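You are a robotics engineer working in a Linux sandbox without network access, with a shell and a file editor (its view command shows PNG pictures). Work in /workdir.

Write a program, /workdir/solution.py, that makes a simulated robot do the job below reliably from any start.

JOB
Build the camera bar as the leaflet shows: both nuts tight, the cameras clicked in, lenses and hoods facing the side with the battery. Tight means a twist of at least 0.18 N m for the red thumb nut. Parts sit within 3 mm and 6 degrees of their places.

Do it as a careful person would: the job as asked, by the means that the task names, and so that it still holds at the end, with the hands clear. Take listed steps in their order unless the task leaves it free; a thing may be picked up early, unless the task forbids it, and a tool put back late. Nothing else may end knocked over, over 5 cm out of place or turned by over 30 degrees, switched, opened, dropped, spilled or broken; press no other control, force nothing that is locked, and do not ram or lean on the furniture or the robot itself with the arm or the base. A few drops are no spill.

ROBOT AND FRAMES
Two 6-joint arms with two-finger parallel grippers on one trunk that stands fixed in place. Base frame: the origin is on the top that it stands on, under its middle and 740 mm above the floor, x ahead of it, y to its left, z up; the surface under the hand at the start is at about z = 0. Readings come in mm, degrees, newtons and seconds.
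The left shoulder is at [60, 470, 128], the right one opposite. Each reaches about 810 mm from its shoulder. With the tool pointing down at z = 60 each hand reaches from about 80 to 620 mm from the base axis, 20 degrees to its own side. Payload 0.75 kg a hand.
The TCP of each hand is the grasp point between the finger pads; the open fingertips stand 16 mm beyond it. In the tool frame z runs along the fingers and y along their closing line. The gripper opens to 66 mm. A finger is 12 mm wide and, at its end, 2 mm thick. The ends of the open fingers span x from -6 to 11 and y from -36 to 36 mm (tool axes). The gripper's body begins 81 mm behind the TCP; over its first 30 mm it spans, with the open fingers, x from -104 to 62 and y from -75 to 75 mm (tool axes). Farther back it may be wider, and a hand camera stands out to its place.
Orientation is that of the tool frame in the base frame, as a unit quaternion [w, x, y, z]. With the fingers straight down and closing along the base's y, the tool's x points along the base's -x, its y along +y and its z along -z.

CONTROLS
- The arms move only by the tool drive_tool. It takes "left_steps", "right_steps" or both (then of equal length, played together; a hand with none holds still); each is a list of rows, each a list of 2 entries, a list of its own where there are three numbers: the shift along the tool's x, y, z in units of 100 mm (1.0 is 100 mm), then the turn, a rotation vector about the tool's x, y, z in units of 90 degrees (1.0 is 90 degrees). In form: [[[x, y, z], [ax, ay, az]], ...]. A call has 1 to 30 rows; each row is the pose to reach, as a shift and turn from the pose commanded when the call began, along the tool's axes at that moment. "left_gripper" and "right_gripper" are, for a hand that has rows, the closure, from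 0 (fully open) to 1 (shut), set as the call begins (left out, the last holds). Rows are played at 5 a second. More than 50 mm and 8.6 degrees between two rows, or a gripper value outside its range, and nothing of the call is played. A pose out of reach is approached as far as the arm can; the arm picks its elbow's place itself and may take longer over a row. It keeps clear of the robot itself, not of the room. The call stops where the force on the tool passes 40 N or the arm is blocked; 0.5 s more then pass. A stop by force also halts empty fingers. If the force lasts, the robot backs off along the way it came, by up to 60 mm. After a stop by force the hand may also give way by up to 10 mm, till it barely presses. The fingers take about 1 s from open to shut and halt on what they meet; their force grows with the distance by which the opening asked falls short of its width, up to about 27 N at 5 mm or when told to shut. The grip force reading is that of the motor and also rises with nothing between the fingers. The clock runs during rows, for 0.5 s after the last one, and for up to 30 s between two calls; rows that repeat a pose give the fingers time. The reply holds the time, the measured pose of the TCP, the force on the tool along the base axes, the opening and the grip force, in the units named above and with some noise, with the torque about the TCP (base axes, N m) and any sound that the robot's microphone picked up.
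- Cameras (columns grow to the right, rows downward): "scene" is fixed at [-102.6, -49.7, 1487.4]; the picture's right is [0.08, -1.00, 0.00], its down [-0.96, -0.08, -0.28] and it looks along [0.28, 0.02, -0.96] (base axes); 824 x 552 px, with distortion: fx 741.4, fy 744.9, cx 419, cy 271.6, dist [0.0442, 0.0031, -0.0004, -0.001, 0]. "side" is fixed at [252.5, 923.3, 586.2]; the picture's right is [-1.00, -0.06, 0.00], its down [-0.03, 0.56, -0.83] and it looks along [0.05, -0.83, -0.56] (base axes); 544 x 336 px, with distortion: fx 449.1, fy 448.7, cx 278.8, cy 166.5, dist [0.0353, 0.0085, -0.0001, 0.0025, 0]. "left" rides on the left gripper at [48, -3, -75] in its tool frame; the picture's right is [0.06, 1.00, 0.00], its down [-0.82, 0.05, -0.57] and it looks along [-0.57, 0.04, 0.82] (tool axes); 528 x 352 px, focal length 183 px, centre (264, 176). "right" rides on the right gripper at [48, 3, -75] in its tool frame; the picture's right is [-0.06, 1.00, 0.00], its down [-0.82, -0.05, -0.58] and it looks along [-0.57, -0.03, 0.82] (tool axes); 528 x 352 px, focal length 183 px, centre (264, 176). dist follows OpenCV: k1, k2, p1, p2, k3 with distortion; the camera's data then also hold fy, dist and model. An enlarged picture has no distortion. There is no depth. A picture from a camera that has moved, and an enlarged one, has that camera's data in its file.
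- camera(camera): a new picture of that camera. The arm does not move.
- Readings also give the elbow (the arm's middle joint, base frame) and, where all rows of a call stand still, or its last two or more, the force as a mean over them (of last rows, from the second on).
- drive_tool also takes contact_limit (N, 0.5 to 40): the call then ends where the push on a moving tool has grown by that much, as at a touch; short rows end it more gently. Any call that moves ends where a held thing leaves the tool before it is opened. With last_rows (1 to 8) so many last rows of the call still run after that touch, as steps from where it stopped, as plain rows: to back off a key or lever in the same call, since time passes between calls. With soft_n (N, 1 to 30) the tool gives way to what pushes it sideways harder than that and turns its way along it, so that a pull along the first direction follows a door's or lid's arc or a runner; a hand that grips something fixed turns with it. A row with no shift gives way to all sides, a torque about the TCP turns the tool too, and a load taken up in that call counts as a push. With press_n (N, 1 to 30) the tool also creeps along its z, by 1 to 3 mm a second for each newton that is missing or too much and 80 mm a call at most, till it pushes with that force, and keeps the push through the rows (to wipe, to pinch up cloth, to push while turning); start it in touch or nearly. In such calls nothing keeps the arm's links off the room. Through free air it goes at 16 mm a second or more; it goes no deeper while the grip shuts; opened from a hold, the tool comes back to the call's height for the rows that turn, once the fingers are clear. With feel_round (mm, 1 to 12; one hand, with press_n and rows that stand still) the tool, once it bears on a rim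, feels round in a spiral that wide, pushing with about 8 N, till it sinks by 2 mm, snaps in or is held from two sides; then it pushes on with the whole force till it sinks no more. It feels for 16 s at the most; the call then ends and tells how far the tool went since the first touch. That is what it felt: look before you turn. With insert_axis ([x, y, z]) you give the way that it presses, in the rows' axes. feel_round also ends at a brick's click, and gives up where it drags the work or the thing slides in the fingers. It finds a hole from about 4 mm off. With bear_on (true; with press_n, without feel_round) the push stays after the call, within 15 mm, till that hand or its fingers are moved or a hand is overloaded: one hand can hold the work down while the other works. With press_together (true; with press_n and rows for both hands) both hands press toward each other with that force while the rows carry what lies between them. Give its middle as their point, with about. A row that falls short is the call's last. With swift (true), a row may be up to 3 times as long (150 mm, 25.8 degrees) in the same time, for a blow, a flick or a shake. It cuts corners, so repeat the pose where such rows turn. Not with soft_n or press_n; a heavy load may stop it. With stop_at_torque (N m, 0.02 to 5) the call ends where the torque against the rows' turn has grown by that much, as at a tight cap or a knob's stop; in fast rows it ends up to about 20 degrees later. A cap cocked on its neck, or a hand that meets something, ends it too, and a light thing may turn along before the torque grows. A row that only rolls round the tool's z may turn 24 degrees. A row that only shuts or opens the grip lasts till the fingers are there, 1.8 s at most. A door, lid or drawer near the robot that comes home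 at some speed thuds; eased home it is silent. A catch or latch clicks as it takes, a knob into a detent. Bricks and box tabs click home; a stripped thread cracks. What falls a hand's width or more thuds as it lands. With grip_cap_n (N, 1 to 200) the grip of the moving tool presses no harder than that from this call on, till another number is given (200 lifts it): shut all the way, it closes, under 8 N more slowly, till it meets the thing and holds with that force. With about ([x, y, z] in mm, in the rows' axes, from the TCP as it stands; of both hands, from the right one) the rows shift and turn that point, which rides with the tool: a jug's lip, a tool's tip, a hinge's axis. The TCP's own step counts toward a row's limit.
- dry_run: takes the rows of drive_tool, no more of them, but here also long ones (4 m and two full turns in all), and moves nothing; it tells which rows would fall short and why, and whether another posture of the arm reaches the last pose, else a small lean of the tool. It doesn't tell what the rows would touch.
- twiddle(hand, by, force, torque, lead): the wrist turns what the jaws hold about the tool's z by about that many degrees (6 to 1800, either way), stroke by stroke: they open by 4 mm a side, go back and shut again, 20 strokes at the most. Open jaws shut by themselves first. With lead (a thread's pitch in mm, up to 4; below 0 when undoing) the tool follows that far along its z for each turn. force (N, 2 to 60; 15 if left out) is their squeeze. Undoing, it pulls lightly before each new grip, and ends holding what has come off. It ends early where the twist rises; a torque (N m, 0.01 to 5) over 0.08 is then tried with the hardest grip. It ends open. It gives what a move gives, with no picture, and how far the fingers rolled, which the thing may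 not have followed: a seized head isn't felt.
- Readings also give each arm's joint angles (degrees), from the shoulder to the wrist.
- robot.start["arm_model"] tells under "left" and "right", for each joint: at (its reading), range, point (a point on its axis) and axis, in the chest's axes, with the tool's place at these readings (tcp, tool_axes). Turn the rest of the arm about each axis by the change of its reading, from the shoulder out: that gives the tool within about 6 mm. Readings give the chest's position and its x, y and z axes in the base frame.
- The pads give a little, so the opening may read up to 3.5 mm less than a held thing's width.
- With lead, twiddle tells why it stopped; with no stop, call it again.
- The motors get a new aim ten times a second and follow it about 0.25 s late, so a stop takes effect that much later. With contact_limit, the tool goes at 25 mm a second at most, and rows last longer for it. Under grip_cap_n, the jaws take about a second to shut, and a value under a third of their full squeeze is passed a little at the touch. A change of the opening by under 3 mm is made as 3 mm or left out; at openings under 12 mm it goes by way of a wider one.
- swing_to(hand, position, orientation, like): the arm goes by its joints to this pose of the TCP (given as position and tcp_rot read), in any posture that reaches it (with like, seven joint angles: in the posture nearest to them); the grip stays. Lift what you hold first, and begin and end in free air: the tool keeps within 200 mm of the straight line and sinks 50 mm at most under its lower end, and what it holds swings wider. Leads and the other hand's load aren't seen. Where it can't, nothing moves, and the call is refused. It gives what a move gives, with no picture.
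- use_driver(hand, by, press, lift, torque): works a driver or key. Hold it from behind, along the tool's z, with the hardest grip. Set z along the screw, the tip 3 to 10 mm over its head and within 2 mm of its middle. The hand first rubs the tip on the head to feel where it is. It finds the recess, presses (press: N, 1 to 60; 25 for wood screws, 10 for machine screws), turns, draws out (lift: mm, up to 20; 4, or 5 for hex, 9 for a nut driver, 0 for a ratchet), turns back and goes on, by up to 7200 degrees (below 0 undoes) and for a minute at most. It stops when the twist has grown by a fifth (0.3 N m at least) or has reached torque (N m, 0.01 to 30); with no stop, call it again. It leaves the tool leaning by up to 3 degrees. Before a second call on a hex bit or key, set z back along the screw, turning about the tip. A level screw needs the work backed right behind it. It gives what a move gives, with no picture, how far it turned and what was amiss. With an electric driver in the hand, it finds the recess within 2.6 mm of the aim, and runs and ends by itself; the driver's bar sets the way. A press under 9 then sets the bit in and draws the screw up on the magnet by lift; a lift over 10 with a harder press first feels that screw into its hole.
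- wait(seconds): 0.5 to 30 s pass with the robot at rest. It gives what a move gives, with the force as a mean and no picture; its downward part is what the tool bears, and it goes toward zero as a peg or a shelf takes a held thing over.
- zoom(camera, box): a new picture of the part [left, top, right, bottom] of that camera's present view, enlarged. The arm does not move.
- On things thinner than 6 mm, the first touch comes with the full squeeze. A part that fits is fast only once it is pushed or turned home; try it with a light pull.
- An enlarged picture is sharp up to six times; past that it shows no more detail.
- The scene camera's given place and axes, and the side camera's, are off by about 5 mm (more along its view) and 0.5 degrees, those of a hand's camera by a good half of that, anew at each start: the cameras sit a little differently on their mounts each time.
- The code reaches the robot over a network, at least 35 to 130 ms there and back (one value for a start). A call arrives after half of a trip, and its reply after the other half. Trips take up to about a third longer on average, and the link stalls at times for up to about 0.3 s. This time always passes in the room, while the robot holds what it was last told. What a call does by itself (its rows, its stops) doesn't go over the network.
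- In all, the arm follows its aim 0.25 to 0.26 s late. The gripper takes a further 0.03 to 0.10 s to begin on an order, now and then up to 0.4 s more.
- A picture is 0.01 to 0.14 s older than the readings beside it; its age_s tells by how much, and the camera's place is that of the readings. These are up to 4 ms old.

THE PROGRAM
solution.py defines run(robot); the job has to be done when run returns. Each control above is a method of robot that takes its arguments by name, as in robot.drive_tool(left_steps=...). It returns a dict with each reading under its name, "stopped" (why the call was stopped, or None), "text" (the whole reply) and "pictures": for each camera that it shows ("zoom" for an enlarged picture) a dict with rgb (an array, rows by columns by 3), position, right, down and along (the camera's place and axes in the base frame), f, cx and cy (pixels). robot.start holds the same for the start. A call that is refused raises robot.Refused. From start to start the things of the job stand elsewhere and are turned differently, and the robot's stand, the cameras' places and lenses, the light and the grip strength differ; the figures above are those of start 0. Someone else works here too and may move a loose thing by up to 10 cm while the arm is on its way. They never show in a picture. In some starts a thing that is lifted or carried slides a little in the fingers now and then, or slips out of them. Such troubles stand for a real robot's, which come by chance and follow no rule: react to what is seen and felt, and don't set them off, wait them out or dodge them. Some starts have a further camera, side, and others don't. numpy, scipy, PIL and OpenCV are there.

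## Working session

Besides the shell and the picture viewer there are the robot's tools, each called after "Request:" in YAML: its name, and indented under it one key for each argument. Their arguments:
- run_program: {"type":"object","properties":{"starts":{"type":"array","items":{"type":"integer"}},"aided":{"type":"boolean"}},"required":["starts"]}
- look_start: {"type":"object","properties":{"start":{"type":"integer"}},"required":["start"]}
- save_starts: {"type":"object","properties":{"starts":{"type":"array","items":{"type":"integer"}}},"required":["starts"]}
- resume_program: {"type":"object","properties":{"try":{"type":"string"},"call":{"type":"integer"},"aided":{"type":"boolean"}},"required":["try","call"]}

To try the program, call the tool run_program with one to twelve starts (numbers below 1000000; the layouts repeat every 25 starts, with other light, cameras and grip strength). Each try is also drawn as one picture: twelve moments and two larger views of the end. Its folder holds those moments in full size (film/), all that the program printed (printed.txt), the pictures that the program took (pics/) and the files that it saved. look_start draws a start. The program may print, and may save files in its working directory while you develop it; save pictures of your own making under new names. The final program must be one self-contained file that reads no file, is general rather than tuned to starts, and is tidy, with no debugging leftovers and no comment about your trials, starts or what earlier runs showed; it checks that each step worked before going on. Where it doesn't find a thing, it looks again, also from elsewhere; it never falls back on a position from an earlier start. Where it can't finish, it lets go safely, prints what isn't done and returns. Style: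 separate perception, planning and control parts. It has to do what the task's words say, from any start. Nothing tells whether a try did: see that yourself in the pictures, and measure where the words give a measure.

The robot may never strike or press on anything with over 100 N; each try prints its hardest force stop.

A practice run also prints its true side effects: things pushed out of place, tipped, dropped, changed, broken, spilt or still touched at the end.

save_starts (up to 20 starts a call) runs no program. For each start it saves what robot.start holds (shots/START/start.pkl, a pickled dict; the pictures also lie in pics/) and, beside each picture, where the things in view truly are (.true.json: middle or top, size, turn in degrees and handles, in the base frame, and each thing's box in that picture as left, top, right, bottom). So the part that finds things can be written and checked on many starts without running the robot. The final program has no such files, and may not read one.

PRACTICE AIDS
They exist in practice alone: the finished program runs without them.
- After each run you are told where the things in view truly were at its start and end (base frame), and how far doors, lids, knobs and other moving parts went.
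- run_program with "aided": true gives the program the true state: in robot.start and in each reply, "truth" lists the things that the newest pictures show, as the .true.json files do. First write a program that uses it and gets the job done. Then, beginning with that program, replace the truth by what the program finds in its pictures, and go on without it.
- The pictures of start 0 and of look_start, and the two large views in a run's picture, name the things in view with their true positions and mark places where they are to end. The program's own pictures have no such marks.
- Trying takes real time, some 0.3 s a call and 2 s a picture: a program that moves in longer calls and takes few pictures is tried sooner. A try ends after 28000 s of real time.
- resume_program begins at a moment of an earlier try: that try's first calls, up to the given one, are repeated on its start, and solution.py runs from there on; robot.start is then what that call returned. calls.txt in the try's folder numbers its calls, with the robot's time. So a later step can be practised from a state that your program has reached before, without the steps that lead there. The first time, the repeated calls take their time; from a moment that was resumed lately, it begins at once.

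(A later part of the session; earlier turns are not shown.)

Request:
run_program:
  starts: [0,26,27,28,29,30,31,32,33,34,35,36]

```text
start 0: the program ran to its end; ended at 220 s after 143 calls; force stops 0; side effects: none; picture: runs/008_start0/film.png
truly, at the start (base frame, mm): camera bar foot middle [366.0, -39.0, 20.0], turned 3.0 degrees; upright middle [390.0, 415.0, 67.0], turned -90.0 degrees; upright middle [390.0, 350.0, 67.0], turned -90.0 degrees; camera rail middle [462.0, 315.0, 15.0], turned -90.0 degrees; camera cradle middle [155.0, -170.0, 10.0], turned -108.0 degrees; sun hood middle [443.0, -368.0, 18.0], turned 163.0 degrees; camera cradle middle [178.0, 39.0, 10.0], turned 30.0 degrees; sun hood middle [365.0, -295.0, 18.0], turned -90.0 degrees; camera cradle middle [261.0, -346.0, 14.0], turned -54.0 degrees; sun hood middle [397.0, -213.0, 18.0], turned 68.0 degrees; bar battery middle [294.0, 369.0, 36.0], turned -87.0 degrees; green recorder middle [54.0, 295.0, 14.0], turned -101.0 degrees; red thumb nut middle [352.0, 271.0, 12.0], turned 79.0 degrees; red thumb nut middle [240.0, 237.0, 12.0], turned -105.0 degrees; bar camera middle [580.0, -296.0, 14.0], turned -4.0 degrees; bar camera middle [187.0, -322.0, 14.0], turned 164.0 degrees
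truly, at the end (base frame, mm): camera bar foot middle [366.0, -39.0, 20.0], turned 3.0 degrees; upright middle [390.0, 415.0, 67.0], turned -90.0 degrees; upright middle [390.0, 350.0, 67.0], turned -90.0 degrees; camera rail middle [462.0, 315.0, 15.0], turned -90.0 degrees; camera cradle middle [155.0, -170.0, 10.0], turned -108.0 degrees; sun hood middle [443.0, -368.0, 18.0], turned 163.0 degrees; camera cradle middle [178.0, 39.0, 10.0], turned 30.0 degrees; sun hood middle [365.0, -295.0, 18.0], turned -90.0 degrees; camera cradle middle [261.0, -346.0, 14.0], turned -54.0 degrees; sun hood middle [397.0, -213.0, 18.0], turned 68.0 degrees; bar battery middle [294.0, 369.0, 36.0], turned -87.0 degrees; green recorder middle [54.0, 295.0, 14.0], turned -101.0 degrees; red thumb nut middle [352.0, 271.0, 12.0], turned 79.0 degrees; red thumb nut middle [240.0, 237.0, 12.0], turned -105.0 degrees; bar camera middle [580.0, -296.0, 14.0], turned -4.0 degrees; bar camera middle [187.0, -322.0, 14.0], turned 164.0 degrees

start 26: the program ran to its end; ended at 15 s after 21 calls; force stops 0; side effects: none; picture: runs/008_start26/film.png
truly, at the start (base frame, mm): camera bar foot middle [280.0, 21.0, 20.0], turned -88.0 degrees; upright middle [340.0, 415.0, 67.0], turned -90.0 degrees; upright middle [340.0, 350.0, 67.0], turned -90.0 degrees; camera rail middle [412.0, 315.0, 15.0], turned -90.0 degrees; camera cradle middle [396.0, -383.0, 14.0], turned -69.0 degrees; sun hood middle [408.0, 0.0, 14.0], turned -140.0 degrees; camera cradle middle [54.0, -187.0, 10.0], turned 61.0 degrees; sun hood middle [265.0, -296.0, 18.0], turned 121.0 degrees; camera cradle middle [491.0, -317.0, 10.0], turned 124.0 degrees; sun hood middle [225.0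, -384.0, 18.0], turned 116.0 degrees; bar battery middle [362.0, 540.0, 32.0], turned -123.0 degrees; green recorder middle [238.0, 335.0, 18.0], turned 66.0 degrees; red thumb nut middle [337.0, 296.0, 12.0], turned 94.0 degrees; red thumb nut middle [155.0, 262.0, 8.0], turned 159.0 degrees; bar camera middle [329.0, -392.0, 18.0], turned -103.0 degrees; bar camera middle [595.0, -303.0, 14.0], turned 100.0 degrees
truly, at the end (base frame, mm): camera bar foot middle [280.0, 21.0, 20.0], turned -88.0 degrees; upright middle [340.0, 415.0, 67.0], turned -90.0 degrees; upright middle [340.0, 350.0, 67.0], turned -90.0 degrees; camera rail middle [412.0, 315.0, 15.0], turned -90.0 degrees; camera cradle middle [396.0, -383.0, 14.0], turned -69.0 degrees; sun hood middle [408.0, 0.0, 14.0], turned -140.0 degrees; camera cradle middle [54.0, -187.0, 10.0], turned 61.0 degrees; sun hood middle [265.0, -296.0, 18.0], turned 121.0 degrees; camera cradle middle [491.0, -317.0, 10.0], turned 124.0 degrees; sun hood middle [225.0, -384.0, 18.0], turned 116.0 degrees; bar battery middle [362.0, 540.0, 32.0], turned -123.0 degrees; green recorder middle [238.0, 335.0, 18.0], turned 66.0 degrees; red thumb nut middle [337.0, 296.0, 12.0], turned 94.0 degrees; red thumb nut middle [155.0, 262.0, 8.0], turned 159.0 degrees; bar camera middle [329.0, -392.0, 18.0], turned -103.0 degrees; bar camera middle [595.0, -303.0, 14.0], turned 100.0 degrees

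start 27: the program ran to its end; ended at 16 s after 22 calls; force stops 0; side effects: none; picture: runs/008_start27/film.png
truly, at the start (base frame, mm): camera bar foot middle [356.0, -27.0, 20.0], turned -86.0 degrees; upright middle [390.0, 365.0, 67.0], turned -90.0 degrees; upright middle [390.0, 300.0, 67.0], turned -90.0 degrees; camera rail middle [462.0, 265.0, 15.0], turned -90.0 degrees; camera cradle middle [220.0, -47.0, 10.0], turned 176.0 degrees; sun hood middle [259.0, -357.0, 18.0], turned -102.0 degrees; camera cradle middle [268.0, -583.0, 10.0], turned 21.0 degrees; sun hood middle [339.0, -347.0, 18.0], turned 88.0 degrees; camera cradle middle [425.0, -250.0, 14.0], turned 96.0 degrees; sun hood middle [432.0, -441.0, 18.0], turned -69.0 degrees; bar battery middle [273.0, 296.0, 36.0], turned 129.0 degrees; green recorder middle [311.0, 176.0, 18.0], turned -50.0 degrees; red thumb nut middle [390.0, 225.0, 12.0], turned -90.0 degrees; red thumb nut middle [169.0, 304.0, 8.0], turned 71.0 degrees; bar camera middle [109.0, -27.0, 14.0], turned -149.0 degrees; bar camera middle [404.0, -543.0, 14.0], turned 111.0 degrees
truly, at the end (base frame, mm): camera bar foot middle [356.0, -27.0, 20.0], turned -86.0 degrees; upright middle [390.0, 365.0, 67.0], turned -90.0 degrees; upright middle [390.0, 300.0, 67.0], turned -90.0 degrees; camera rail middle [462.0, 265.0, 15.0], turned -90.0 degrees; camera cradle middle [220.0, -47.0, 10.0], turned 176.0 degrees; sun hood middle [259.0, -357.0, 18.0], turned -102.0 degrees; camera cradle middle [268.0, -583.0, 10.0], turned 21.0 degrees; sun hood middle [339.0, -347.0, 18.0], turned 88.0 degrees; camera cradle middle [425.0, -250.0, 14.0], turned 96.0 degrees; sun hood middle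 [432.0, -441.0, 18.0], turned -69.0 degrees; bar battery middle [273.0, 296.0, 36.0], turned 129.0 degrees; green recorder middle [311.0, 176.0, 18.0], turned -50.0 degrees; red thumb nut middle [390.0, 225.0, 12.0], turned -90.0 degrees; red thumb nut middle [169.0, 304.0, 8.0], turned 71.0 degrees; bar camera middle [109.0, -27.0, 14.0], turned -149.0 degrees; bar camera middle [404.0, -543.0, 14.0], turned 111.0 degrees

start 28: the program ran to its end; ended at 13 s after 21 calls; force stops 0; side effects: none; picture: runs/008_start28/film.png
truly, at the start (base frame, mm): camera bar foot middle [316.0, -76.0, 20.0], turned -172.0 degrees; upright middle [390.0, 365.0, 67.0], turned -90.0 degrees; upright middle [390.0, 300.0, 67.0], turned -90.0 degrees; camera rail middle [462.0, 265.0, 15.0], turned -90.0 degrees; camera cradle middle [126.0, 46.0, 10.0], turned -82.0 degrees; sun hood middle [163.0, -299.0, 14.0], turned 107.0 degrees; camera cradle middle [435.0, -457.0, 14.0], turned -168.0 degrees; sun hood middle [365.0, -345.0, 18.0], turned -90.0 degrees; camera cradle middle [73.0, -250.0, 10.0], turned -146.0 degrees; sun hood middle [271.0, -358.0, 18.0], turned 166.0 degrees; bar battery middle [287.0, 370.0, 36.0], turned -106.0 degrees; green recorder middle [256.0, 204.0, 18.0], turned -92.0 degrees; red thumb nut middle [355.0, 213.0, 12.0], turned -161.0 degrees; red thumb nut middle [214.0, 452.0, 8.0], turned -39.0 degrees; bar camera middle [560.0, -419.0, 14.0], turned -134.0 degrees; bar camera middle [454.0, -309.0, 18.0], turned -21.0 degrees
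truly, at the end (base frame, mm): camera bar foot middle [316.0, -76.0, 20.0], turned -172.0 degrees; upright middle [390.0, 365.0, 67.0], turned -90.0 degrees; upright middle [390.0, 300.0, 67.0], turned -90.0 degrees; camera rail middle [462.0, 265.0, 15.0], turned -90.0 degrees; camera cradle middle [126.0, 46.0, 10.0], turned -82.0 degrees; sun hood middle [163.0, -299.0, 14.0], turned 107.0 degrees; camera cradle middle [435.0, -457.0, 14.0], turned -168.0 degrees; sun hood middle [365.0, -345.0, 18.0], turned -90.0 degrees; camera cradle middle [73.0, -250.0, 10.0], turned -146.0 degrees; sun hood middle [271.0, -358.0, 18.0], turned 166.0 degrees; bar battery middle [287.0, 370.0, 36.0], turned -106.0 degrees; green recorder middle [256.0, 204.0, 18.0], turned -92.0 degrees; red thumb nut middle [355.0, 213.0, 12.0], turned -161.0 degrees; red thumb nut middle [214.0, 452.0, 8.0], turned -39.0 degrees; bar camera middle [560.0, -419.0, 14.0], turned -134.0 degrees; bar camera middle [454.0, -309.0, 18.0], turned -21.0 degrees

start 29: the program ran to its end; ended at 15 s after 26 calls; force stops 0; side effects: none; picture: runs/008_start29/film.png
truly, at the start (base frame, mm): camera bar foot middle [291.0, -58.0, 20.0], turned -157.0 degrees; upright middle [350.0, 389.0, 67.0], turned -88.0 degrees; upright middle [353.0, 324.0, 67.0], turned -88.0 degrees; camera rail middle [426.0, 292.0, 15.0], turned -88.0 degrees; camera cradle middle [391.0, -574.0, 10.0], turned -86.0 degrees; sun hood middle [342.0, -235.0, 18.0], turned -72.0 degrees; camera cradle middle [534.0, -306.0, 10.0], turned 9.0 degrees; sun hood middle [358.0, -329.0, 18.0], turned -91.0 degrees; camera cradle middle [201.0, -566.0, 10.0], turned 52.0 degrees; sun hood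 middle [375.0, -426.0, 18.0], turned -54.0 degrees; bar battery middle [251.0, 308.0, 36.0], turned 92.0 degrees; green recorder middle [182.0, 108.0, 14.0], turned -22.0 degrees; red thumb nut middle [363.0, 273.0, 12.0], turned 2.0 degrees; red thumb nut middle [467.0, 63.0, 8.0], turned -68.0 degrees; bar camera middle [491.0, -555.0, 14.0], turned 164.0 degrees; bar camera middle [260.0, -345.0, 18.0], turned 66.0 degrees
truly, at the end (base frame, mm): camera bar foot middle [291.0, -58.0, 20.0], turned -157.0 degrees; upright middle [350.0, 389.0, 67.0], turned -88.0 degrees; upright middle [353.0, 324.0, 67.0], turned -88.0 degrees; camera rail middle [426.0, 292.0, 15.0], turned -88.0 degrees; camera cradle middle [391.0, -574.0, 10.0], turned -86.0 degrees; sun hood middle [342.0, -235.0, 18.0], turned -72.0 degrees; camera cradle middle [534.0, -306.0, 10.0], turned 9.0 degrees; sun hood middle [358.0, -329.0, 18.0], turned -91.0 degrees; camera cradle middle [201.0, -566.0, 10.0], turned 52.0 degrees; sun hood middle [375.0, -426.0, 18.0], turned -54.0 degrees; bar battery middle [251.0, 308.0, 36.0], turned 92.0 degrees; green recorder middle [182.0, 108.0, 14.0], turned -22.0 degrees; red thumb nut middle [363.0, 273.0, 12.0], turned 2.0 degrees; red thumb nut middle [467.0, 63.0, 8.0], turned -68.0 degrees; bar camera middle [491.0, -555.0, 14.0], turned 164.0 degrees; bar camera middle [260.0, -345.0, 18.0], turned 66.0 degrees

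start 30: the program ran to its end; ended at 14 s after 15 calls; force stops 0; side effects: none; picture: runs/008_start30/film.png
truly, at the start (base frame, mm): camera bar foot middle [321.0, -50.0, 20.0], turned -93.0 degrees; upright middle [352.0, 346.0, 67.0], turned -88.0 degrees; upright middle [354.0, 281.0, 67.0], turned -88.0 degrees; camera rail middle [428.0, 249.0, 15.0], turned -88.0 degrees; camera cradle middle [186.0, -323.0, 10.0], turned -54.0 degrees; sun hood middle [183.0, -107.0, 14.0], turned 115.0 degrees; camera cradle middle [71.0, -199.0, 10.0], turned 81.0 degrees; sun hood middle [385.0, -347.0, 18.0], turned 3.0 degrees; camera cradle middle [396.0, -550.0, 10.0], turned -53.0 degrees; sun hood middle [304.0, -261.0, 18.0], turned 150.0 degrees; bar battery middle [253.0, 312.0, 36.0], turned 2.0 degrees; green recorder middle [290.0, 150.0, 18.0], turned -145.0 degrees; red thumb nut middle [321.0, 239.0, 12.0], turned 109.0 degrees; red thumb nut middle [440.0, -132.0, 8.0], turned 23.0 degrees; bar camera middle [455.0, -253.0, 35.0], turned -90.0 degrees; bar camera middle [456.0, -410.0, 18.0], turned 40.0 degrees
truly, at the end (base frame, mm): camera bar foot middle [321.0, -50.0, 20.0], turned -93.0 degrees; upright middle [352.0, 346.0, 67.0], turned -88.0 degrees; upright middle [354.0, 281.0, 67.0], turned -88.0 degrees; camera rail middle [428.0, 249.0, 15.0], turned -88.0 degrees; camera cradle middle [186.0, -323.0, 10.0], turned -54.0 degrees; sun hood middle [183.0, -107.0, 14.0], turned 115.0 degrees; camera cradle middle [71.0, -199.0, 10.0], turned 81.0 degrees; sun hood middle [385.0, -347.0, 18.0], turned 3.0 degrees; camera cradle middle [396.0, -550.0, 10.0], turned -53.0 degrees; sun hood middle [304.0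, -261.0, 18.0], turned 150.0 degrees; bar battery middle [253.0, 312.0, 36.0], turned 2.0 degrees; green recorder middle [290.0, 150.0, 18.0], turned -145.0 degrees; red thumb nut middle [321.0, 239.0, 12.0], turned 109.0 degrees; red thumb nut middle [440.0, -132.0, 8.0], turned 23.0 degrees; bar camera middle [455.0, -253.0, 35.0], turned -90.0 degrees; bar camera middle [456.0, -410.0, 18.0], turned 40.0 degrees

start 31: the program ran to its end; ended at 13 s after 17 calls; force stops 0; side effects: none; picture: runs/008_start31/film.png
truly, at the start (base frame, mm): camera bar foot middle [289.0, 34.0, 20.0], turned -19.0 degrees; upright middle [390.0, 415.0, 67.0], turned -90.0 degrees; upright middle [390.0, 350.0, 67.0], turned -90.0 degrees; camera rail middle [462.0, 315.0, 15.0], turned -90.0 degrees; camera cradle middle [442.0, -388.0, 14.0], turned 81.0 degrees; sun hood middle [360.0, -215.0, 18.0], turned 116.0 degrees; camera cradle middle [87.0, -180.0, 10.0], turned 31.0 degrees; sun hood middle [365.0, -295.0, 18.0], turned -90.0 degrees; camera cradle middle [66.0, -280.0, 10.0], turned 92.0 degrees; sun hood middle [264.0, -349.0, 18.0], turned -155.0 degrees; bar battery middle [133.0, 305.0, 32.0], turned -40.0 degrees; green recorder middle [282.0, 269.0, 18.0], turned -141.0 degrees; red thumb nut middle [390.0, 275.0, 12.0], turned -90.0 degrees; red thumb nut middle [346.0, 425.0, 12.0], turned 64.0 degrees; bar camera middle [276.0, -193.0, 18.0], turned -177.0 degrees; bar camera middle [370.0, -114.0, 14.0], turned 91.0 degrees
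truly, at the end (base frame, mm): camera bar foot middle [289.0, 34.0, 20.0], turned -19.0 degrees; upright middle [390.0, 415.0, 67.0], turned -90.0 degrees; upright middle [390.0, 350.0, 67.0], turned -90.0 degrees; camera rail middle [462.0, 315.0, 15.0], turned -90.0 degrees; camera cradle middle [442.0, -388.0, 14.0], turned 81.0 degrees; sun hood middle [360.0, -215.0, 18.0], turned 116.0 degrees; camera cradle middle [87.0, -180.0, 10.0], turned 31.0 degrees; sun hood middle [365.0, -295.0, 18.0], turned -90.0 degrees; camera cradle middle [66.0, -280.0, 10.0], turned 92.0 degrees; sun hood middle [264.0, -349.0, 18.0], turned -155.0 degrees; bar battery middle [133.0, 305.0, 32.0], turned -40.0 degrees; green recorder middle [282.0, 269.0, 18.0], turned -141.0 degrees; red thumb nut middle [390.0, 275.0, 12.0], turned -90.0 degrees; red thumb nut middle [346.0, 425.0, 12.0], turned 64.0 degrees; bar camera middle [276.0, -193.0, 18.0], turned -177.0 degrees; bar camera middle [370.0, -114.0, 14.0], turned 91.0 degrees

start 32: the program ran to its end; ended at 14 s after 15 calls; force stops 0; side effects: none; picture: runs/008_start32/film.png
truly, at the start (base frame, mm): camera bar foot middle [335.0, 10.0, 20.0], turned -90.0 degrees; upright middle [370.0, 431.0, 67.0], turned -87.0 degrees; upright middle [373.0, 366.0, 67.0], turned -87.0 degrees; camera rail middle [447.0, 335.0, 15.0], turned -87.0 degrees; camera cradle middle [56.0, -250.0, 10.0], turned 99.0 degrees; sun hood middle [260.0, -255.0, 18.0], turned -115.0 degrees; camera cradle middle [550.0, -298.0, 10.0], turned 11.0 degrees; sun hood middle [365.0, -295.0, 18.0], turned -90.0 degrees; camera cradle middle [294.0, -357.0, 14.0], turned 5.0 degrees; sun hood middle [669.0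, -272.0, 14.0], turned 136.0 degrees; bar battery middle [135.0, 43.0, 32.0], turned 1.0 degrees; green recorder middle [279.0, 255.0, 18.0], turned -87.0 degrees; red thumb nut middle [344.0, 316.0, 12.0], turned -132.0 degrees; red thumb nut middle [441.0, 113.0, 8.0], turned 5.0 degrees; bar camera middle [452.0, 17.0, 14.0], turned 139.0 degrees; bar camera middle [390.0, -526.0, 14.0], turned 88.0 degrees
truly, at the end (base frame, mm): camera bar foot middle [335.0, 10.0, 20.0], turned -90.0 degrees; upright middle [370.0, 431.0, 67.0], turned -87.0 degrees; upright middle [373.0, 366.0, 67.0], turned -87.0 degrees; camera rail middle [447.0, 335.0, 15.0], turned -87.0 degrees; camera cradle middle [56.0, -250.0, 10.0], turned 99.0 degrees; sun hood middle [260.0, -255.0, 18.0], turned -115.0 degrees; camera cradle middle [550.0, -298.0, 10.0], turned 11.0 degrees; sun hood middle [365.0, -295.0, 18.0], turned -90.0 degrees; camera cradle middle [294.0, -357.0, 14.0], turned 5.0 degrees; sun hood middle [669.0, -272.0, 14.0], turned 136.0 degrees; bar battery middle [135.0, 43.0, 32.0], turned 1.0 degrees; green recorder middle [279.0, 255.0, 18.0], turned -87.0 degrees; red thumb nut middle [344.0, 316.0, 12.0], turned -132.0 degrees; red thumb nut middle [441.0, 113.0, 8.0], turned 5.0 degrees; bar camera middle [452.0, 17.0, 14.0], turned 139.0 degrees; bar camera middle [390.0, -526.0, 14.0], turned 88.0 degrees

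start 33: the program ran to its end; ended at 14 s after 15 calls; force stops 0; side effects: none; picture: runs/008_start33/film.png
truly, at the start (base frame, mm): camera bar foot middle [309.0, -8.0, 20.0], turned 177.0 degrees; upright middle [340.0, 415.0, 67.0], turned -90.0 degrees; upright middle [340.0, 350.0, 67.0], turned -90.0 degrees; camera rail middle [412.0, 315.0, 15.0], turned -90.0 degrees; camera cradle middle [220.0, -203.0, 14.0], turned -90.0 degrees; sun hood middle [308.0, -192.0, 18.0], turned 163.0 degrees; camera cradle middle [219.0, -395.0, 14.0], turned -59.0 degrees; sun hood middle [303.0, -332.0, 18.0], turned -157.0 degrees; camera cradle middle [119.0, -143.0, 10.0], turned 63.0 degrees; sun hood middle [385.0, -317.0, 18.0], turned 105.0 degrees; bar battery middle [318.0, 536.0, 32.0], turned -40.0 degrees; green recorder middle [304.0, 251.0, 18.0], turned 43.0 degrees; red thumb nut middle [266.0, 342.0, 12.0], turned 36.0 degrees; red thumb nut middle [131.0, 57.0, 8.0], turned -166.0 degrees; bar camera middle [214.0, -296.0, 18.0], turned 40.0 degrees; bar camera middle [423.0, -516.0, 14.0], turned -32.0 degrees
truly, at the end (base frame, mm): camera bar foot middle [309.0, -8.0, 20.0], turned 177.0 degrees; upright middle [340.0, 415.0, 67.0], turned -90.0 degrees; upright middle [340.0, 350.0, 67.0], turned -90.0 degrees; camera rail middle [412.0, 315.0, 15.0], turned -90.0 degrees; camera cradle middle [220.0, -203.0, 14.0], turned -90.0 degrees; sun hood middle [308.0, -192.0, 18.0], turned 163.0 degrees; camera cradle middle [219.0, -395.0, 14.0], turned -59.0 degrees; sun hood middle [303.0, -332.0, 18.0], turned -157.0 degrees; camera cradle middle [119.0, -143.0, 10.0], turned 63.0 degrees; sun hood middle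 [385.0, -317.0, 18.0], turned 105.0 degrees; bar battery middle [318.0, 536.0, 32.0], turned -40.0 degrees; green recorder middle [304.0, 251.0, 18.0], turned 43.0 degrees; red thumb nut middle [266.0, 342.0, 12.0], turned 36.0 degrees; red thumb nut middle [131.0, 57.0, 8.0], turned -166.0 degrees; bar camera middle [214.0, -296.0, 18.0], turned 40.0 degrees; bar camera middle [423.0, -516.0, 14.0], turned -32.0 degrees

start 34: the program ran to its end; ended at 14 s after 17 calls; force stops 0; side effects: none; picture: runs/008_start34/film.png
truly, at the start (base frame, mm): camera bar foot middle [243.0, 49.0, 20.0], turned -173.0 degrees; upright middle [340.0, 415.0, 67.0], turned -90.0 degrees; upright middle [340.0, 350.0, 67.0], turned -90.0 degrees; camera rail middle [412.0, 315.0, 15.0], turned -90.0 degrees; camera cradle middle [291.0, -214.0, 14.0], turned 92.0 degrees; sun hood middle [220.0, -524.0, 14.0], turned 99.0 degrees; camera cradle middle [398.0, -236.0, 14.0], turned -115.0 degrees; sun hood middle [348.0, -355.0, 18.0], turned 59.0 degrees; camera cradle middle [281.0, -380.0, 14.0], turned 89.0 degrees; sun hood middle [111.0, -291.0, 14.0], turned 24.0 degrees; bar battery middle [264.0, 377.0, 36.0], turned -111.0 degrees; green recorder middle [203.0, 250.0, 18.0], turned -92.0 degrees; red thumb nut middle [280.0, 270.0, 12.0], turned 17.0 degrees; red thumb nut middle [326.0, 519.0, 8.0], turned -85.0 degrees; bar camera middle [537.0, -347.0, 14.0], turned 118.0 degrees; bar camera middle [516.0, -257.0, 14.0], turned 60.0 degrees
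truly, at the end (base frame, mm): camera bar foot middle [243.0, 49.0, 20.0], turned -173.0 degrees; upright middle [340.0, 415.0, 67.0], turned -90.0 degrees; upright middle [340.0, 350.0, 67.0], turned -90.0 degrees; camera rail middle [412.0, 315.0, 15.0], turned -90.0 degrees; camera cradle middle [291.0, -214.0, 14.0], turned 92.0 degrees; sun hood middle [220.0, -524.0, 14.0], turned 99.0 degrees; camera cradle middle [398.0, -236.0, 14.0], turned -115.0 degrees; sun hood middle [348.0, -355.0, 18.0], turned 59.0 degrees; camera cradle middle [281.0, -380.0, 14.0], turned 89.0 degrees; sun hood middle [111.0, -291.0, 14.0], turned 24.0 degrees; bar battery middle [264.0, 377.0, 36.0], turned -111.0 degrees; green recorder middle [203.0, 250.0, 18.0], turned -92.0 degrees; red thumb nut middle [280.0, 270.0, 12.0], turned 17.0 degrees; red thumb nut middle [326.0, 519.0, 8.0], turned -85.0 degrees; bar camera middle [537.0, -347.0, 14.0], turned 118.0 degrees; bar camera middle [516.0, -257.0, 14.0], turned 60.0 degrees

start 35: the program ran to its end; ended at 16 s after 22 calls; force stops 0; side effects: none; picture: runs/008_start35/film.png
truly, at the start (base frame, mm): camera bar foot middle [313.0, -44.0, 20.0], turned -89.0 degrees; upright middle [390.0, 365.0, 67.0], turned -90.0 degrees; upright middle [390.0, 300.0, 67.0], turned -90.0 degrees; camera rail middle [462.0, 265.0, 15.0], turned -90.0 degrees; camera cradle middle [448.0, -158.0, 10.0], turned 16.0 degrees; sun hood middle [147.0, -34.0, 14.0], turned -58.0 degrees; camera cradle middle [534.0, -422.0, 10.0], turned 28.0 degrees; sun hood middle [365.0, -345.0, 18.0], turned -90.0 degrees; camera cradle middle [50.0, -163.0, 10.0], turned -118.0 degrees; sun hood middle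 [273.0, -306.0, 18.0], turned -51.0 degrees; bar battery middle [596.0, 244.0, 32.0], turned 171.0 degrees; green recorder middle [308.0, 205.0, 18.0], turned 157.0 degrees; red thumb nut middle [319.0, 312.0, 12.0], turned 21.0 degrees; red thumb nut middle [457.0, 4.0, 8.0], turned 40.0 degrees; bar camera middle [388.0, -241.0, 18.0], turned -102.0 degrees; bar camera middle [455.0, -383.0, 18.0], turned 114.0 degrees
truly, at the end (base frame, mm): camera bar foot middle [313.0, -44.0, 20.0], turned -89.0 degrees; upright middle [390.0, 365.0, 67.0], turned -90.0 degrees; upright middle [390.0, 300.0, 67.0], turned -90.0 degrees; camera rail middle [462.0, 265.0, 15.0], turned -90.0 degrees; camera cradle middle [448.0, -158.0, 10.0], turned 16.0 degrees; sun hood middle [147.0, -34.0, 14.0], turned -58.0 degrees; camera cradle middle [534.0, -422.0, 10.0], turned 28.0 degrees; sun hood middle [365.0, -345.0, 18.0], turned -90.0 degrees; camera cradle middle [50.0, -163.0, 10.0], turned -118.0 degrees; sun hood middle [273.0, -306.0, 18.0], turned -51.0 degrees; bar battery middle [596.0, 244.0, 32.0], turned 171.0 degrees; green recorder middle [308.0, 205.0, 18.0], turned 157.0 degrees; red thumb nut middle [319.0, 312.0, 12.0], turned 21.0 degrees; red thumb nut middle [457.0, 4.0, 8.0], turned 40.0 degrees; bar camera middle [388.0, -241.0, 18.0], turned -102.0 degrees; bar camera middle [455.0, -383.0, 18.0], turned 114.0 degrees

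start 36: the program ran to its end; ended at 14 s after 15 calls; force stops 0; side effects: none; picture: runs/008_start36/film.png
truly, at the start (base frame, mm): camera bar foot middle [333.0, -44.0, 20.0], turned -94.0 degrees; upright middle [390.0, 365.0, 67.0], turned -90.0 degrees; upright middle [390.0, 300.0, 67.0], turned -90.0 degrees; camera rail middle [462.0, 265.0, 15.0], turned -90.0 degrees; camera cradle middle [284.0, -573.0, 10.0], turned 63.0 degrees; sun hood middle [439.0, -234.0, 18.0], turned 173.0 degrees; camera cradle middle [188.0, -360.0, 10.0], turned 119.0 degrees; sun hood middle [365.0, -345.0, 18.0], turned -90.0 degrees; camera cradle middle [450.0, -547.0, 10.0], turned 28.0 degrees; sun hood middle [437.0, -417.0, 18.0], turned -85.0 degrees; bar battery middle [555.0, 356.0, 32.0], turned -103.0 degrees; green recorder middle [454.0, -119.0, 14.0], turned -92.0 degrees; red thumb nut middle [320.0, 284.0, 12.0], turned 6.0 degrees; red thumb nut middle [313.0, 358.0, 12.0], turned 135.0 degrees; bar camera middle [259.0, -270.0, 18.0], turned -173.0 degrees; bar camera middle [439.0, -324.0, 18.0], turned 177.0 degrees
truly, at the end (base frame, mm): camera bar foot middle [333.0, -44.0, 20.0], turned -94.0 degrees; upright middle [390.0, 365.0, 67.0], turned -90.0 degrees; upright middle [390.0, 300.0, 67.0], turned -90.0 degrees; camera rail middle [462.0, 265.0, 15.0], turned -90.0 degrees; camera cradle middle [284.0, -573.0, 10.0], turned 63.0 degrees; sun hood middle [439.0, -234.0, 18.0], turned 173.0 degrees; camera cradle middle [188.0, -360.0, 10.0], turned 119.0 degrees; sun hood middle [365.0, -345.0, 18.0], turned -90.0 degrees; camera cradle middle [450.0, -547.0, 10.0], turned 28.0 degrees; sun hood middle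 [437.0, -417.0, 18.0], turned -85.0 degrees; bar battery middle [555.0, 356.0, 32.0], turned -103.0 degrees; green recorder middle [454.0, -119.0, 14.0], turned -92.0 degrees; red thumb nut middle [320.0, 284.0, 12.0], turned 6.0 degrees; red thumb nut middle [313.0, 358.0, 12.0], turned 135.0 degrees; bar camera middle [259.0, -270.0, 18.0], turned -173.0 degrees; bar camera middle [439.0, -324.0, 18.0], turned 177.0 degrees
```

```bash
cd /workdir; ls runs | tail -12 | tr '\n' ' '; cat runs/008_start0/out.txt; for d in runs/008_*; do ls $d/pics/*zoom.png | wc -l; done | tr '\n' ' '
```

```text
008_start0 008_start26 008_start27 008_start28 008_start29 008_start30 008_start31 008_start32 008_start33 008_start34 008_start35 008_start36 None [-8.35 -4.94 35.82  0.96 30.08 -0.22]
None [ 8.28 -4.09 34.59 -0.72 30.36  0.13]
1.53/-0.9/0.49 1.75/-0.8/0.18 0.35/-0.4/0.05 0.13/0.0/0.05 0.32/0.3/0.05
1.22/0.3/0.26 0.93/-1.4/0.37 0.34/0.0/0.37 0.48/0.0/0.18 0.61/0.1/0.13
1.25/-0.5/0.17 0.40/-0.4/0.22 0.14/0.7/0.21 0.26/-0.8/0.20 0.92/-0.3/0.25
1.02/1.2/0.34 0.47/0.7/0.25 0.38/-0.6/0.13 0.62/0.7/0.05 0.23/0.9/0.18
1.52/0.3/0.19 0.80/-1.0/0.54 0.22/0.1/0.20 0.42/0.3/0.27 0.40/0.5/0.27
1.25/0.3/0.48 0.68/0.3/0.38 0.96/0.7/0.45 0.37/-0.6/0.18 0.27/-0.7/0.27
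[[ 0.06 -1.53 -0.87 -0.09  0.01  0.03]
 [ 0.27 -0.07 -0.05 -0.03  0.33  0.11]]
0.41/-7.9/0.92 0.76/-1.3/0.32 0.80/1.9/0.30 0.35/-4.0/0.36 0.58/-1.3/0.35
0.90/2.6/0.45 0.87/-0.8/0.18 1.02/-1.3/0.33 1.40/0.1/0.51 1.18/0.8/0.12
1.44/0.9/0.39 1.70/1.6/0.46 1.00/0.1/0.50 1.60/0.5/0.24 0.79/-0.6/0.27
0.45/-0.5/0.44 0.09/-0.4/0.27 0.25/-1.1/0.27 0.68/-0.5/0.12 1.48/0.2/0.20
1.51/0.7/0.27 0.33/1.5/0.22 0.61/0.9/0.18 0.42/-0.1/0.35 0.69/0.3/0.38
0.86/-1.6/0.15 2.22/-0.8/0.55 0.41/-0.2/0.28 1.31/0.9/0.22 0.19/0.4/0.12
[[-0.07 -2.81 -0.66 -0.15 -0.1  -0.07]
 [ 0.16 -0.36  0.2  -0.26  0.1   0.13]]
1.14/3.6/0.84 0.43/0.0/0.19 0.72/-0.5/0.48 0.71/1.4/0.10 0.89/0.2/0.42
0.42/0.1/0.38 1.11/0.9/0.35 0.55/1.0/0.29 0.40/0.1/0.17 0.12/0.2/0.50
0.77/0.2/0.21 0.89/0.1/0.21 1.41/-0.8/0.24 1.21/1.2/0.32 0.41/0.4/0.27
0.62/-0.3/0.33 0.59/0.1/0.22 0.59/0.2/0.22 0.48/0.2/0.22 0.06/-0.2/0.31
0.13/-0.4/0.12 1.41/-0.4/0.16 1.22/-1.3/0.26 0.30/0.4/0.37 0.37/0.3/0.19
1.58/0.4/0.20 1.32/0.4/0.29 1.98/-1.7/0.33 1.74/0.1/0.33 0.60/0.4/0.22
[[-0.04 -1.39 -0.74  0.12 -0.24  0.04]
 [ 0.08 -0.08 -0.02  0.06  0.3   0.14]]
0.48/-6.0/0.55 0.43/-1.8/0.02 0.46/0.9/0.26 1.16/1.0/0.33 0.38/1.0/0.24
1.39/1.0/0.41 0.47/-1.8/0.35 0.67/-0.5/0.17 0.34/0.3/0.15 1.74/-0.7/0.50
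0.69/1.5/0.29 0.89/2.3/0.24 0.70/-0.3/0.24 0.26/-1.2/0.11 0.37/0.1/0.30
1.29/-4.7/0.49 1.07/-0.3/0.12 0.46/2.1/0.21 1.16/0.5/0.22 0.48/-0.2/0.11
1.30/0.9/0.14 1.27/-2.4/0.18 0.72/-0.4/0.21 1.30/2.6/0.45 1.22/0.3/0.41
0.55/-1.3/0.43 0.55/-0.8/0.24 0.74/0.4/0.23 0.36/-0.4/0.28 1.10/-0.5/0.30
[[ 0.02 -2.41 -0.68 -0.17 -0.11 -0.03]
 [ 0.21 -0.3  -0.08 -0.    0.16  0.18]]
9 15 16 15 20 9 12 9 9 10 16 9 
```

```bash
cd /workdir && ls -la . src dev runs && cat dev/build.sh
```

```text
.:
total 84
drwxr-xr-x  9 agent agent  4096 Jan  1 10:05 .
drwxr-xr-x 22 root  root   4096 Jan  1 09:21 ..
drwxr-xr-x  2 agent agent  4096 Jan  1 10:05 __pycache__
drwxr-xr-x  2 agent agent  4096 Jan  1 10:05 dev
drwxr-xr-x  2 agent agent  4096 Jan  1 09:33 pics
drwxr-xr-x 22 agent agent  4096 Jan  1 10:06 runs
drwxr-xr-x 15 agent agent  4096 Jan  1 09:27 shots
-rw-r--r--  1 agent agent 42056 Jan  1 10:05 solution.py
drwxr-xr-x  2 agent agent  4096 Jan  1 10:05 src
drwxr-xr-x  3 agent agent  4096 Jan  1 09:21 start0

dev:
total 1440
drwxr-xr-x 2 agent agent    4096 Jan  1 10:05 .
drwxr-xr-x 9 agent agent    4096 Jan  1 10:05 ..
-rwxr-xr-x 1 agent agent     113 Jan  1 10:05 build.sh
-rw-r--r-- 1 agent agent 1364217 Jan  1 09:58 calib.pkl
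-rw-r--r-- 1 agent agent     742 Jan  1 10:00 calvals.pkl
-rw-r--r-- 1 agent agent     808 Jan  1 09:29 e1.py
-rw-r--r-- 1 agent agent    1825 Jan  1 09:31 e2.py
-rw-r--r-- 1 agent agent    1358 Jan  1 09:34 e3.py
-rw-r--r-- 1 agent agent    2592 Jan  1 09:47 e4.py
-rw-r--r-- 1 agent agent    1725 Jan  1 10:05 e5.py
-rw-r--r-- 1 agent agent    4330 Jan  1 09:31 explib.py
-rw-r--r-- 1 agent agent     663 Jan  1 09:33 mont.py
-rw-r--r-- 1 agent agent    4433 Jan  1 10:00 parts0.py
-rw-r--r-- 1 agent agent    1009 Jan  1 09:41 t1.py
-rw-r--r-- 1 agent agent    1128 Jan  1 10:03 t10.py
-rw-r--r-- 1 agent agent     694 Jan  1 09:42 t2.py
-rw-r--r-- 1 agent agent    1016 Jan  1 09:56 t3.py
-rw-r--r-- 1 agent agent     724 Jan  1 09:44 t4.py
-rw-r--r-- 1 agent agent    2323 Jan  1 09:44 t5.py
-rw-r--r-- 1 agent agent    1697 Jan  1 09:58 t5b.py
-rw-r--r-- 1 agent agent    1364 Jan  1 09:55 t6.py
-rw-r--r-- 1 agent agent    1477 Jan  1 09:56 t7.py
-rw-r--r-- 1 agent agent    1144 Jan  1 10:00 t8.py
-rw-r--r-- 1 agent agent    3730 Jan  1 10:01 t9.py
-rw-r--r-- 1 agent agent     926 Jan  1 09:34 util.py

runs:
total 88
drwxr-xr-x 22 agent agent 4096 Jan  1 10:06 .
drwxr-xr-x  9 agent agent 4096 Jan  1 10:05 ..
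drwxr-xr-x  4 agent agent 4096 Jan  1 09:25 001_start0
drwxr-xr-x  3 agent agent 4096 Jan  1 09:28 003_start5
drwxr-xr-x  4 agent agent 4096 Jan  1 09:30 004_start0
drwxr-xr-x  4 agent agent 4096 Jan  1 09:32 005_start0
drwxr-xr-x  4 agent agent 4096 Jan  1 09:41 006_start0
drwxr-xr-x  4 agent agent 4096 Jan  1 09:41 006_start10
drwxr-xr-x  4 agent agent 4096 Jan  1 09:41 006_start3
drwxr-xr-x  4 agent agent 4096 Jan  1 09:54 007_start5
drwxr-xr-x  4 agent agent 4096 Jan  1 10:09 008_start0
drwxr-xr-x  4 agent agent 4096 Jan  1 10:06 008_start26
drwxr-xr-x  4 agent agent 4096 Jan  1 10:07 008_start27
drwxr-xr-x  4 agent agent 4096 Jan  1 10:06 008_start28
drwxr-xr-x  4 agent agent 4096 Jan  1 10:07 008_start29
drwxr-xr-x  4 agent agent 4096 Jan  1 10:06 008_start30
drwxr-xr-x  4 agent agent 4096 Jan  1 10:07 008_start31
drwxr-xr-x  4 agent agent 4096 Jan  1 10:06 008_start32
drwxr-xr-x  4 agent agent 4096 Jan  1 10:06 008_start33
drwxr-xr-x  4 agent agent 4096 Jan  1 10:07 008_start34
drwxr-xr-x  4 agent agent 4096 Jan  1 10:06 008_start35
drwxr-xr-x  4 agent agent 4096 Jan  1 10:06 008_start36

src:
total 52
drwxr-xr-x 2 agent agent  4096 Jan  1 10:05 .
drwxr-xr-x 9 agent agent  4096 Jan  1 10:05 ..
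-rw-r--r-- 1 agent agent 11313 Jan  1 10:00 a_geometry.py
-rw-r--r-- 1 agent agent  7751 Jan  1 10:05 b_parts.py
-rw-r--r-- 1 agent agent 10874 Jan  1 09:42 c_vision.py
-rw-r--r-- 1 agent agent  3490 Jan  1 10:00 d_calibration.py
-rw-r--r-- 1 agent agent  6903 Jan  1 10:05 k_arm.py
#!/bin/bash
cd /workdir; cat src/*.py "$@" > solution.py; python3 -m py_compile solution.py && wc -l solution.py
```

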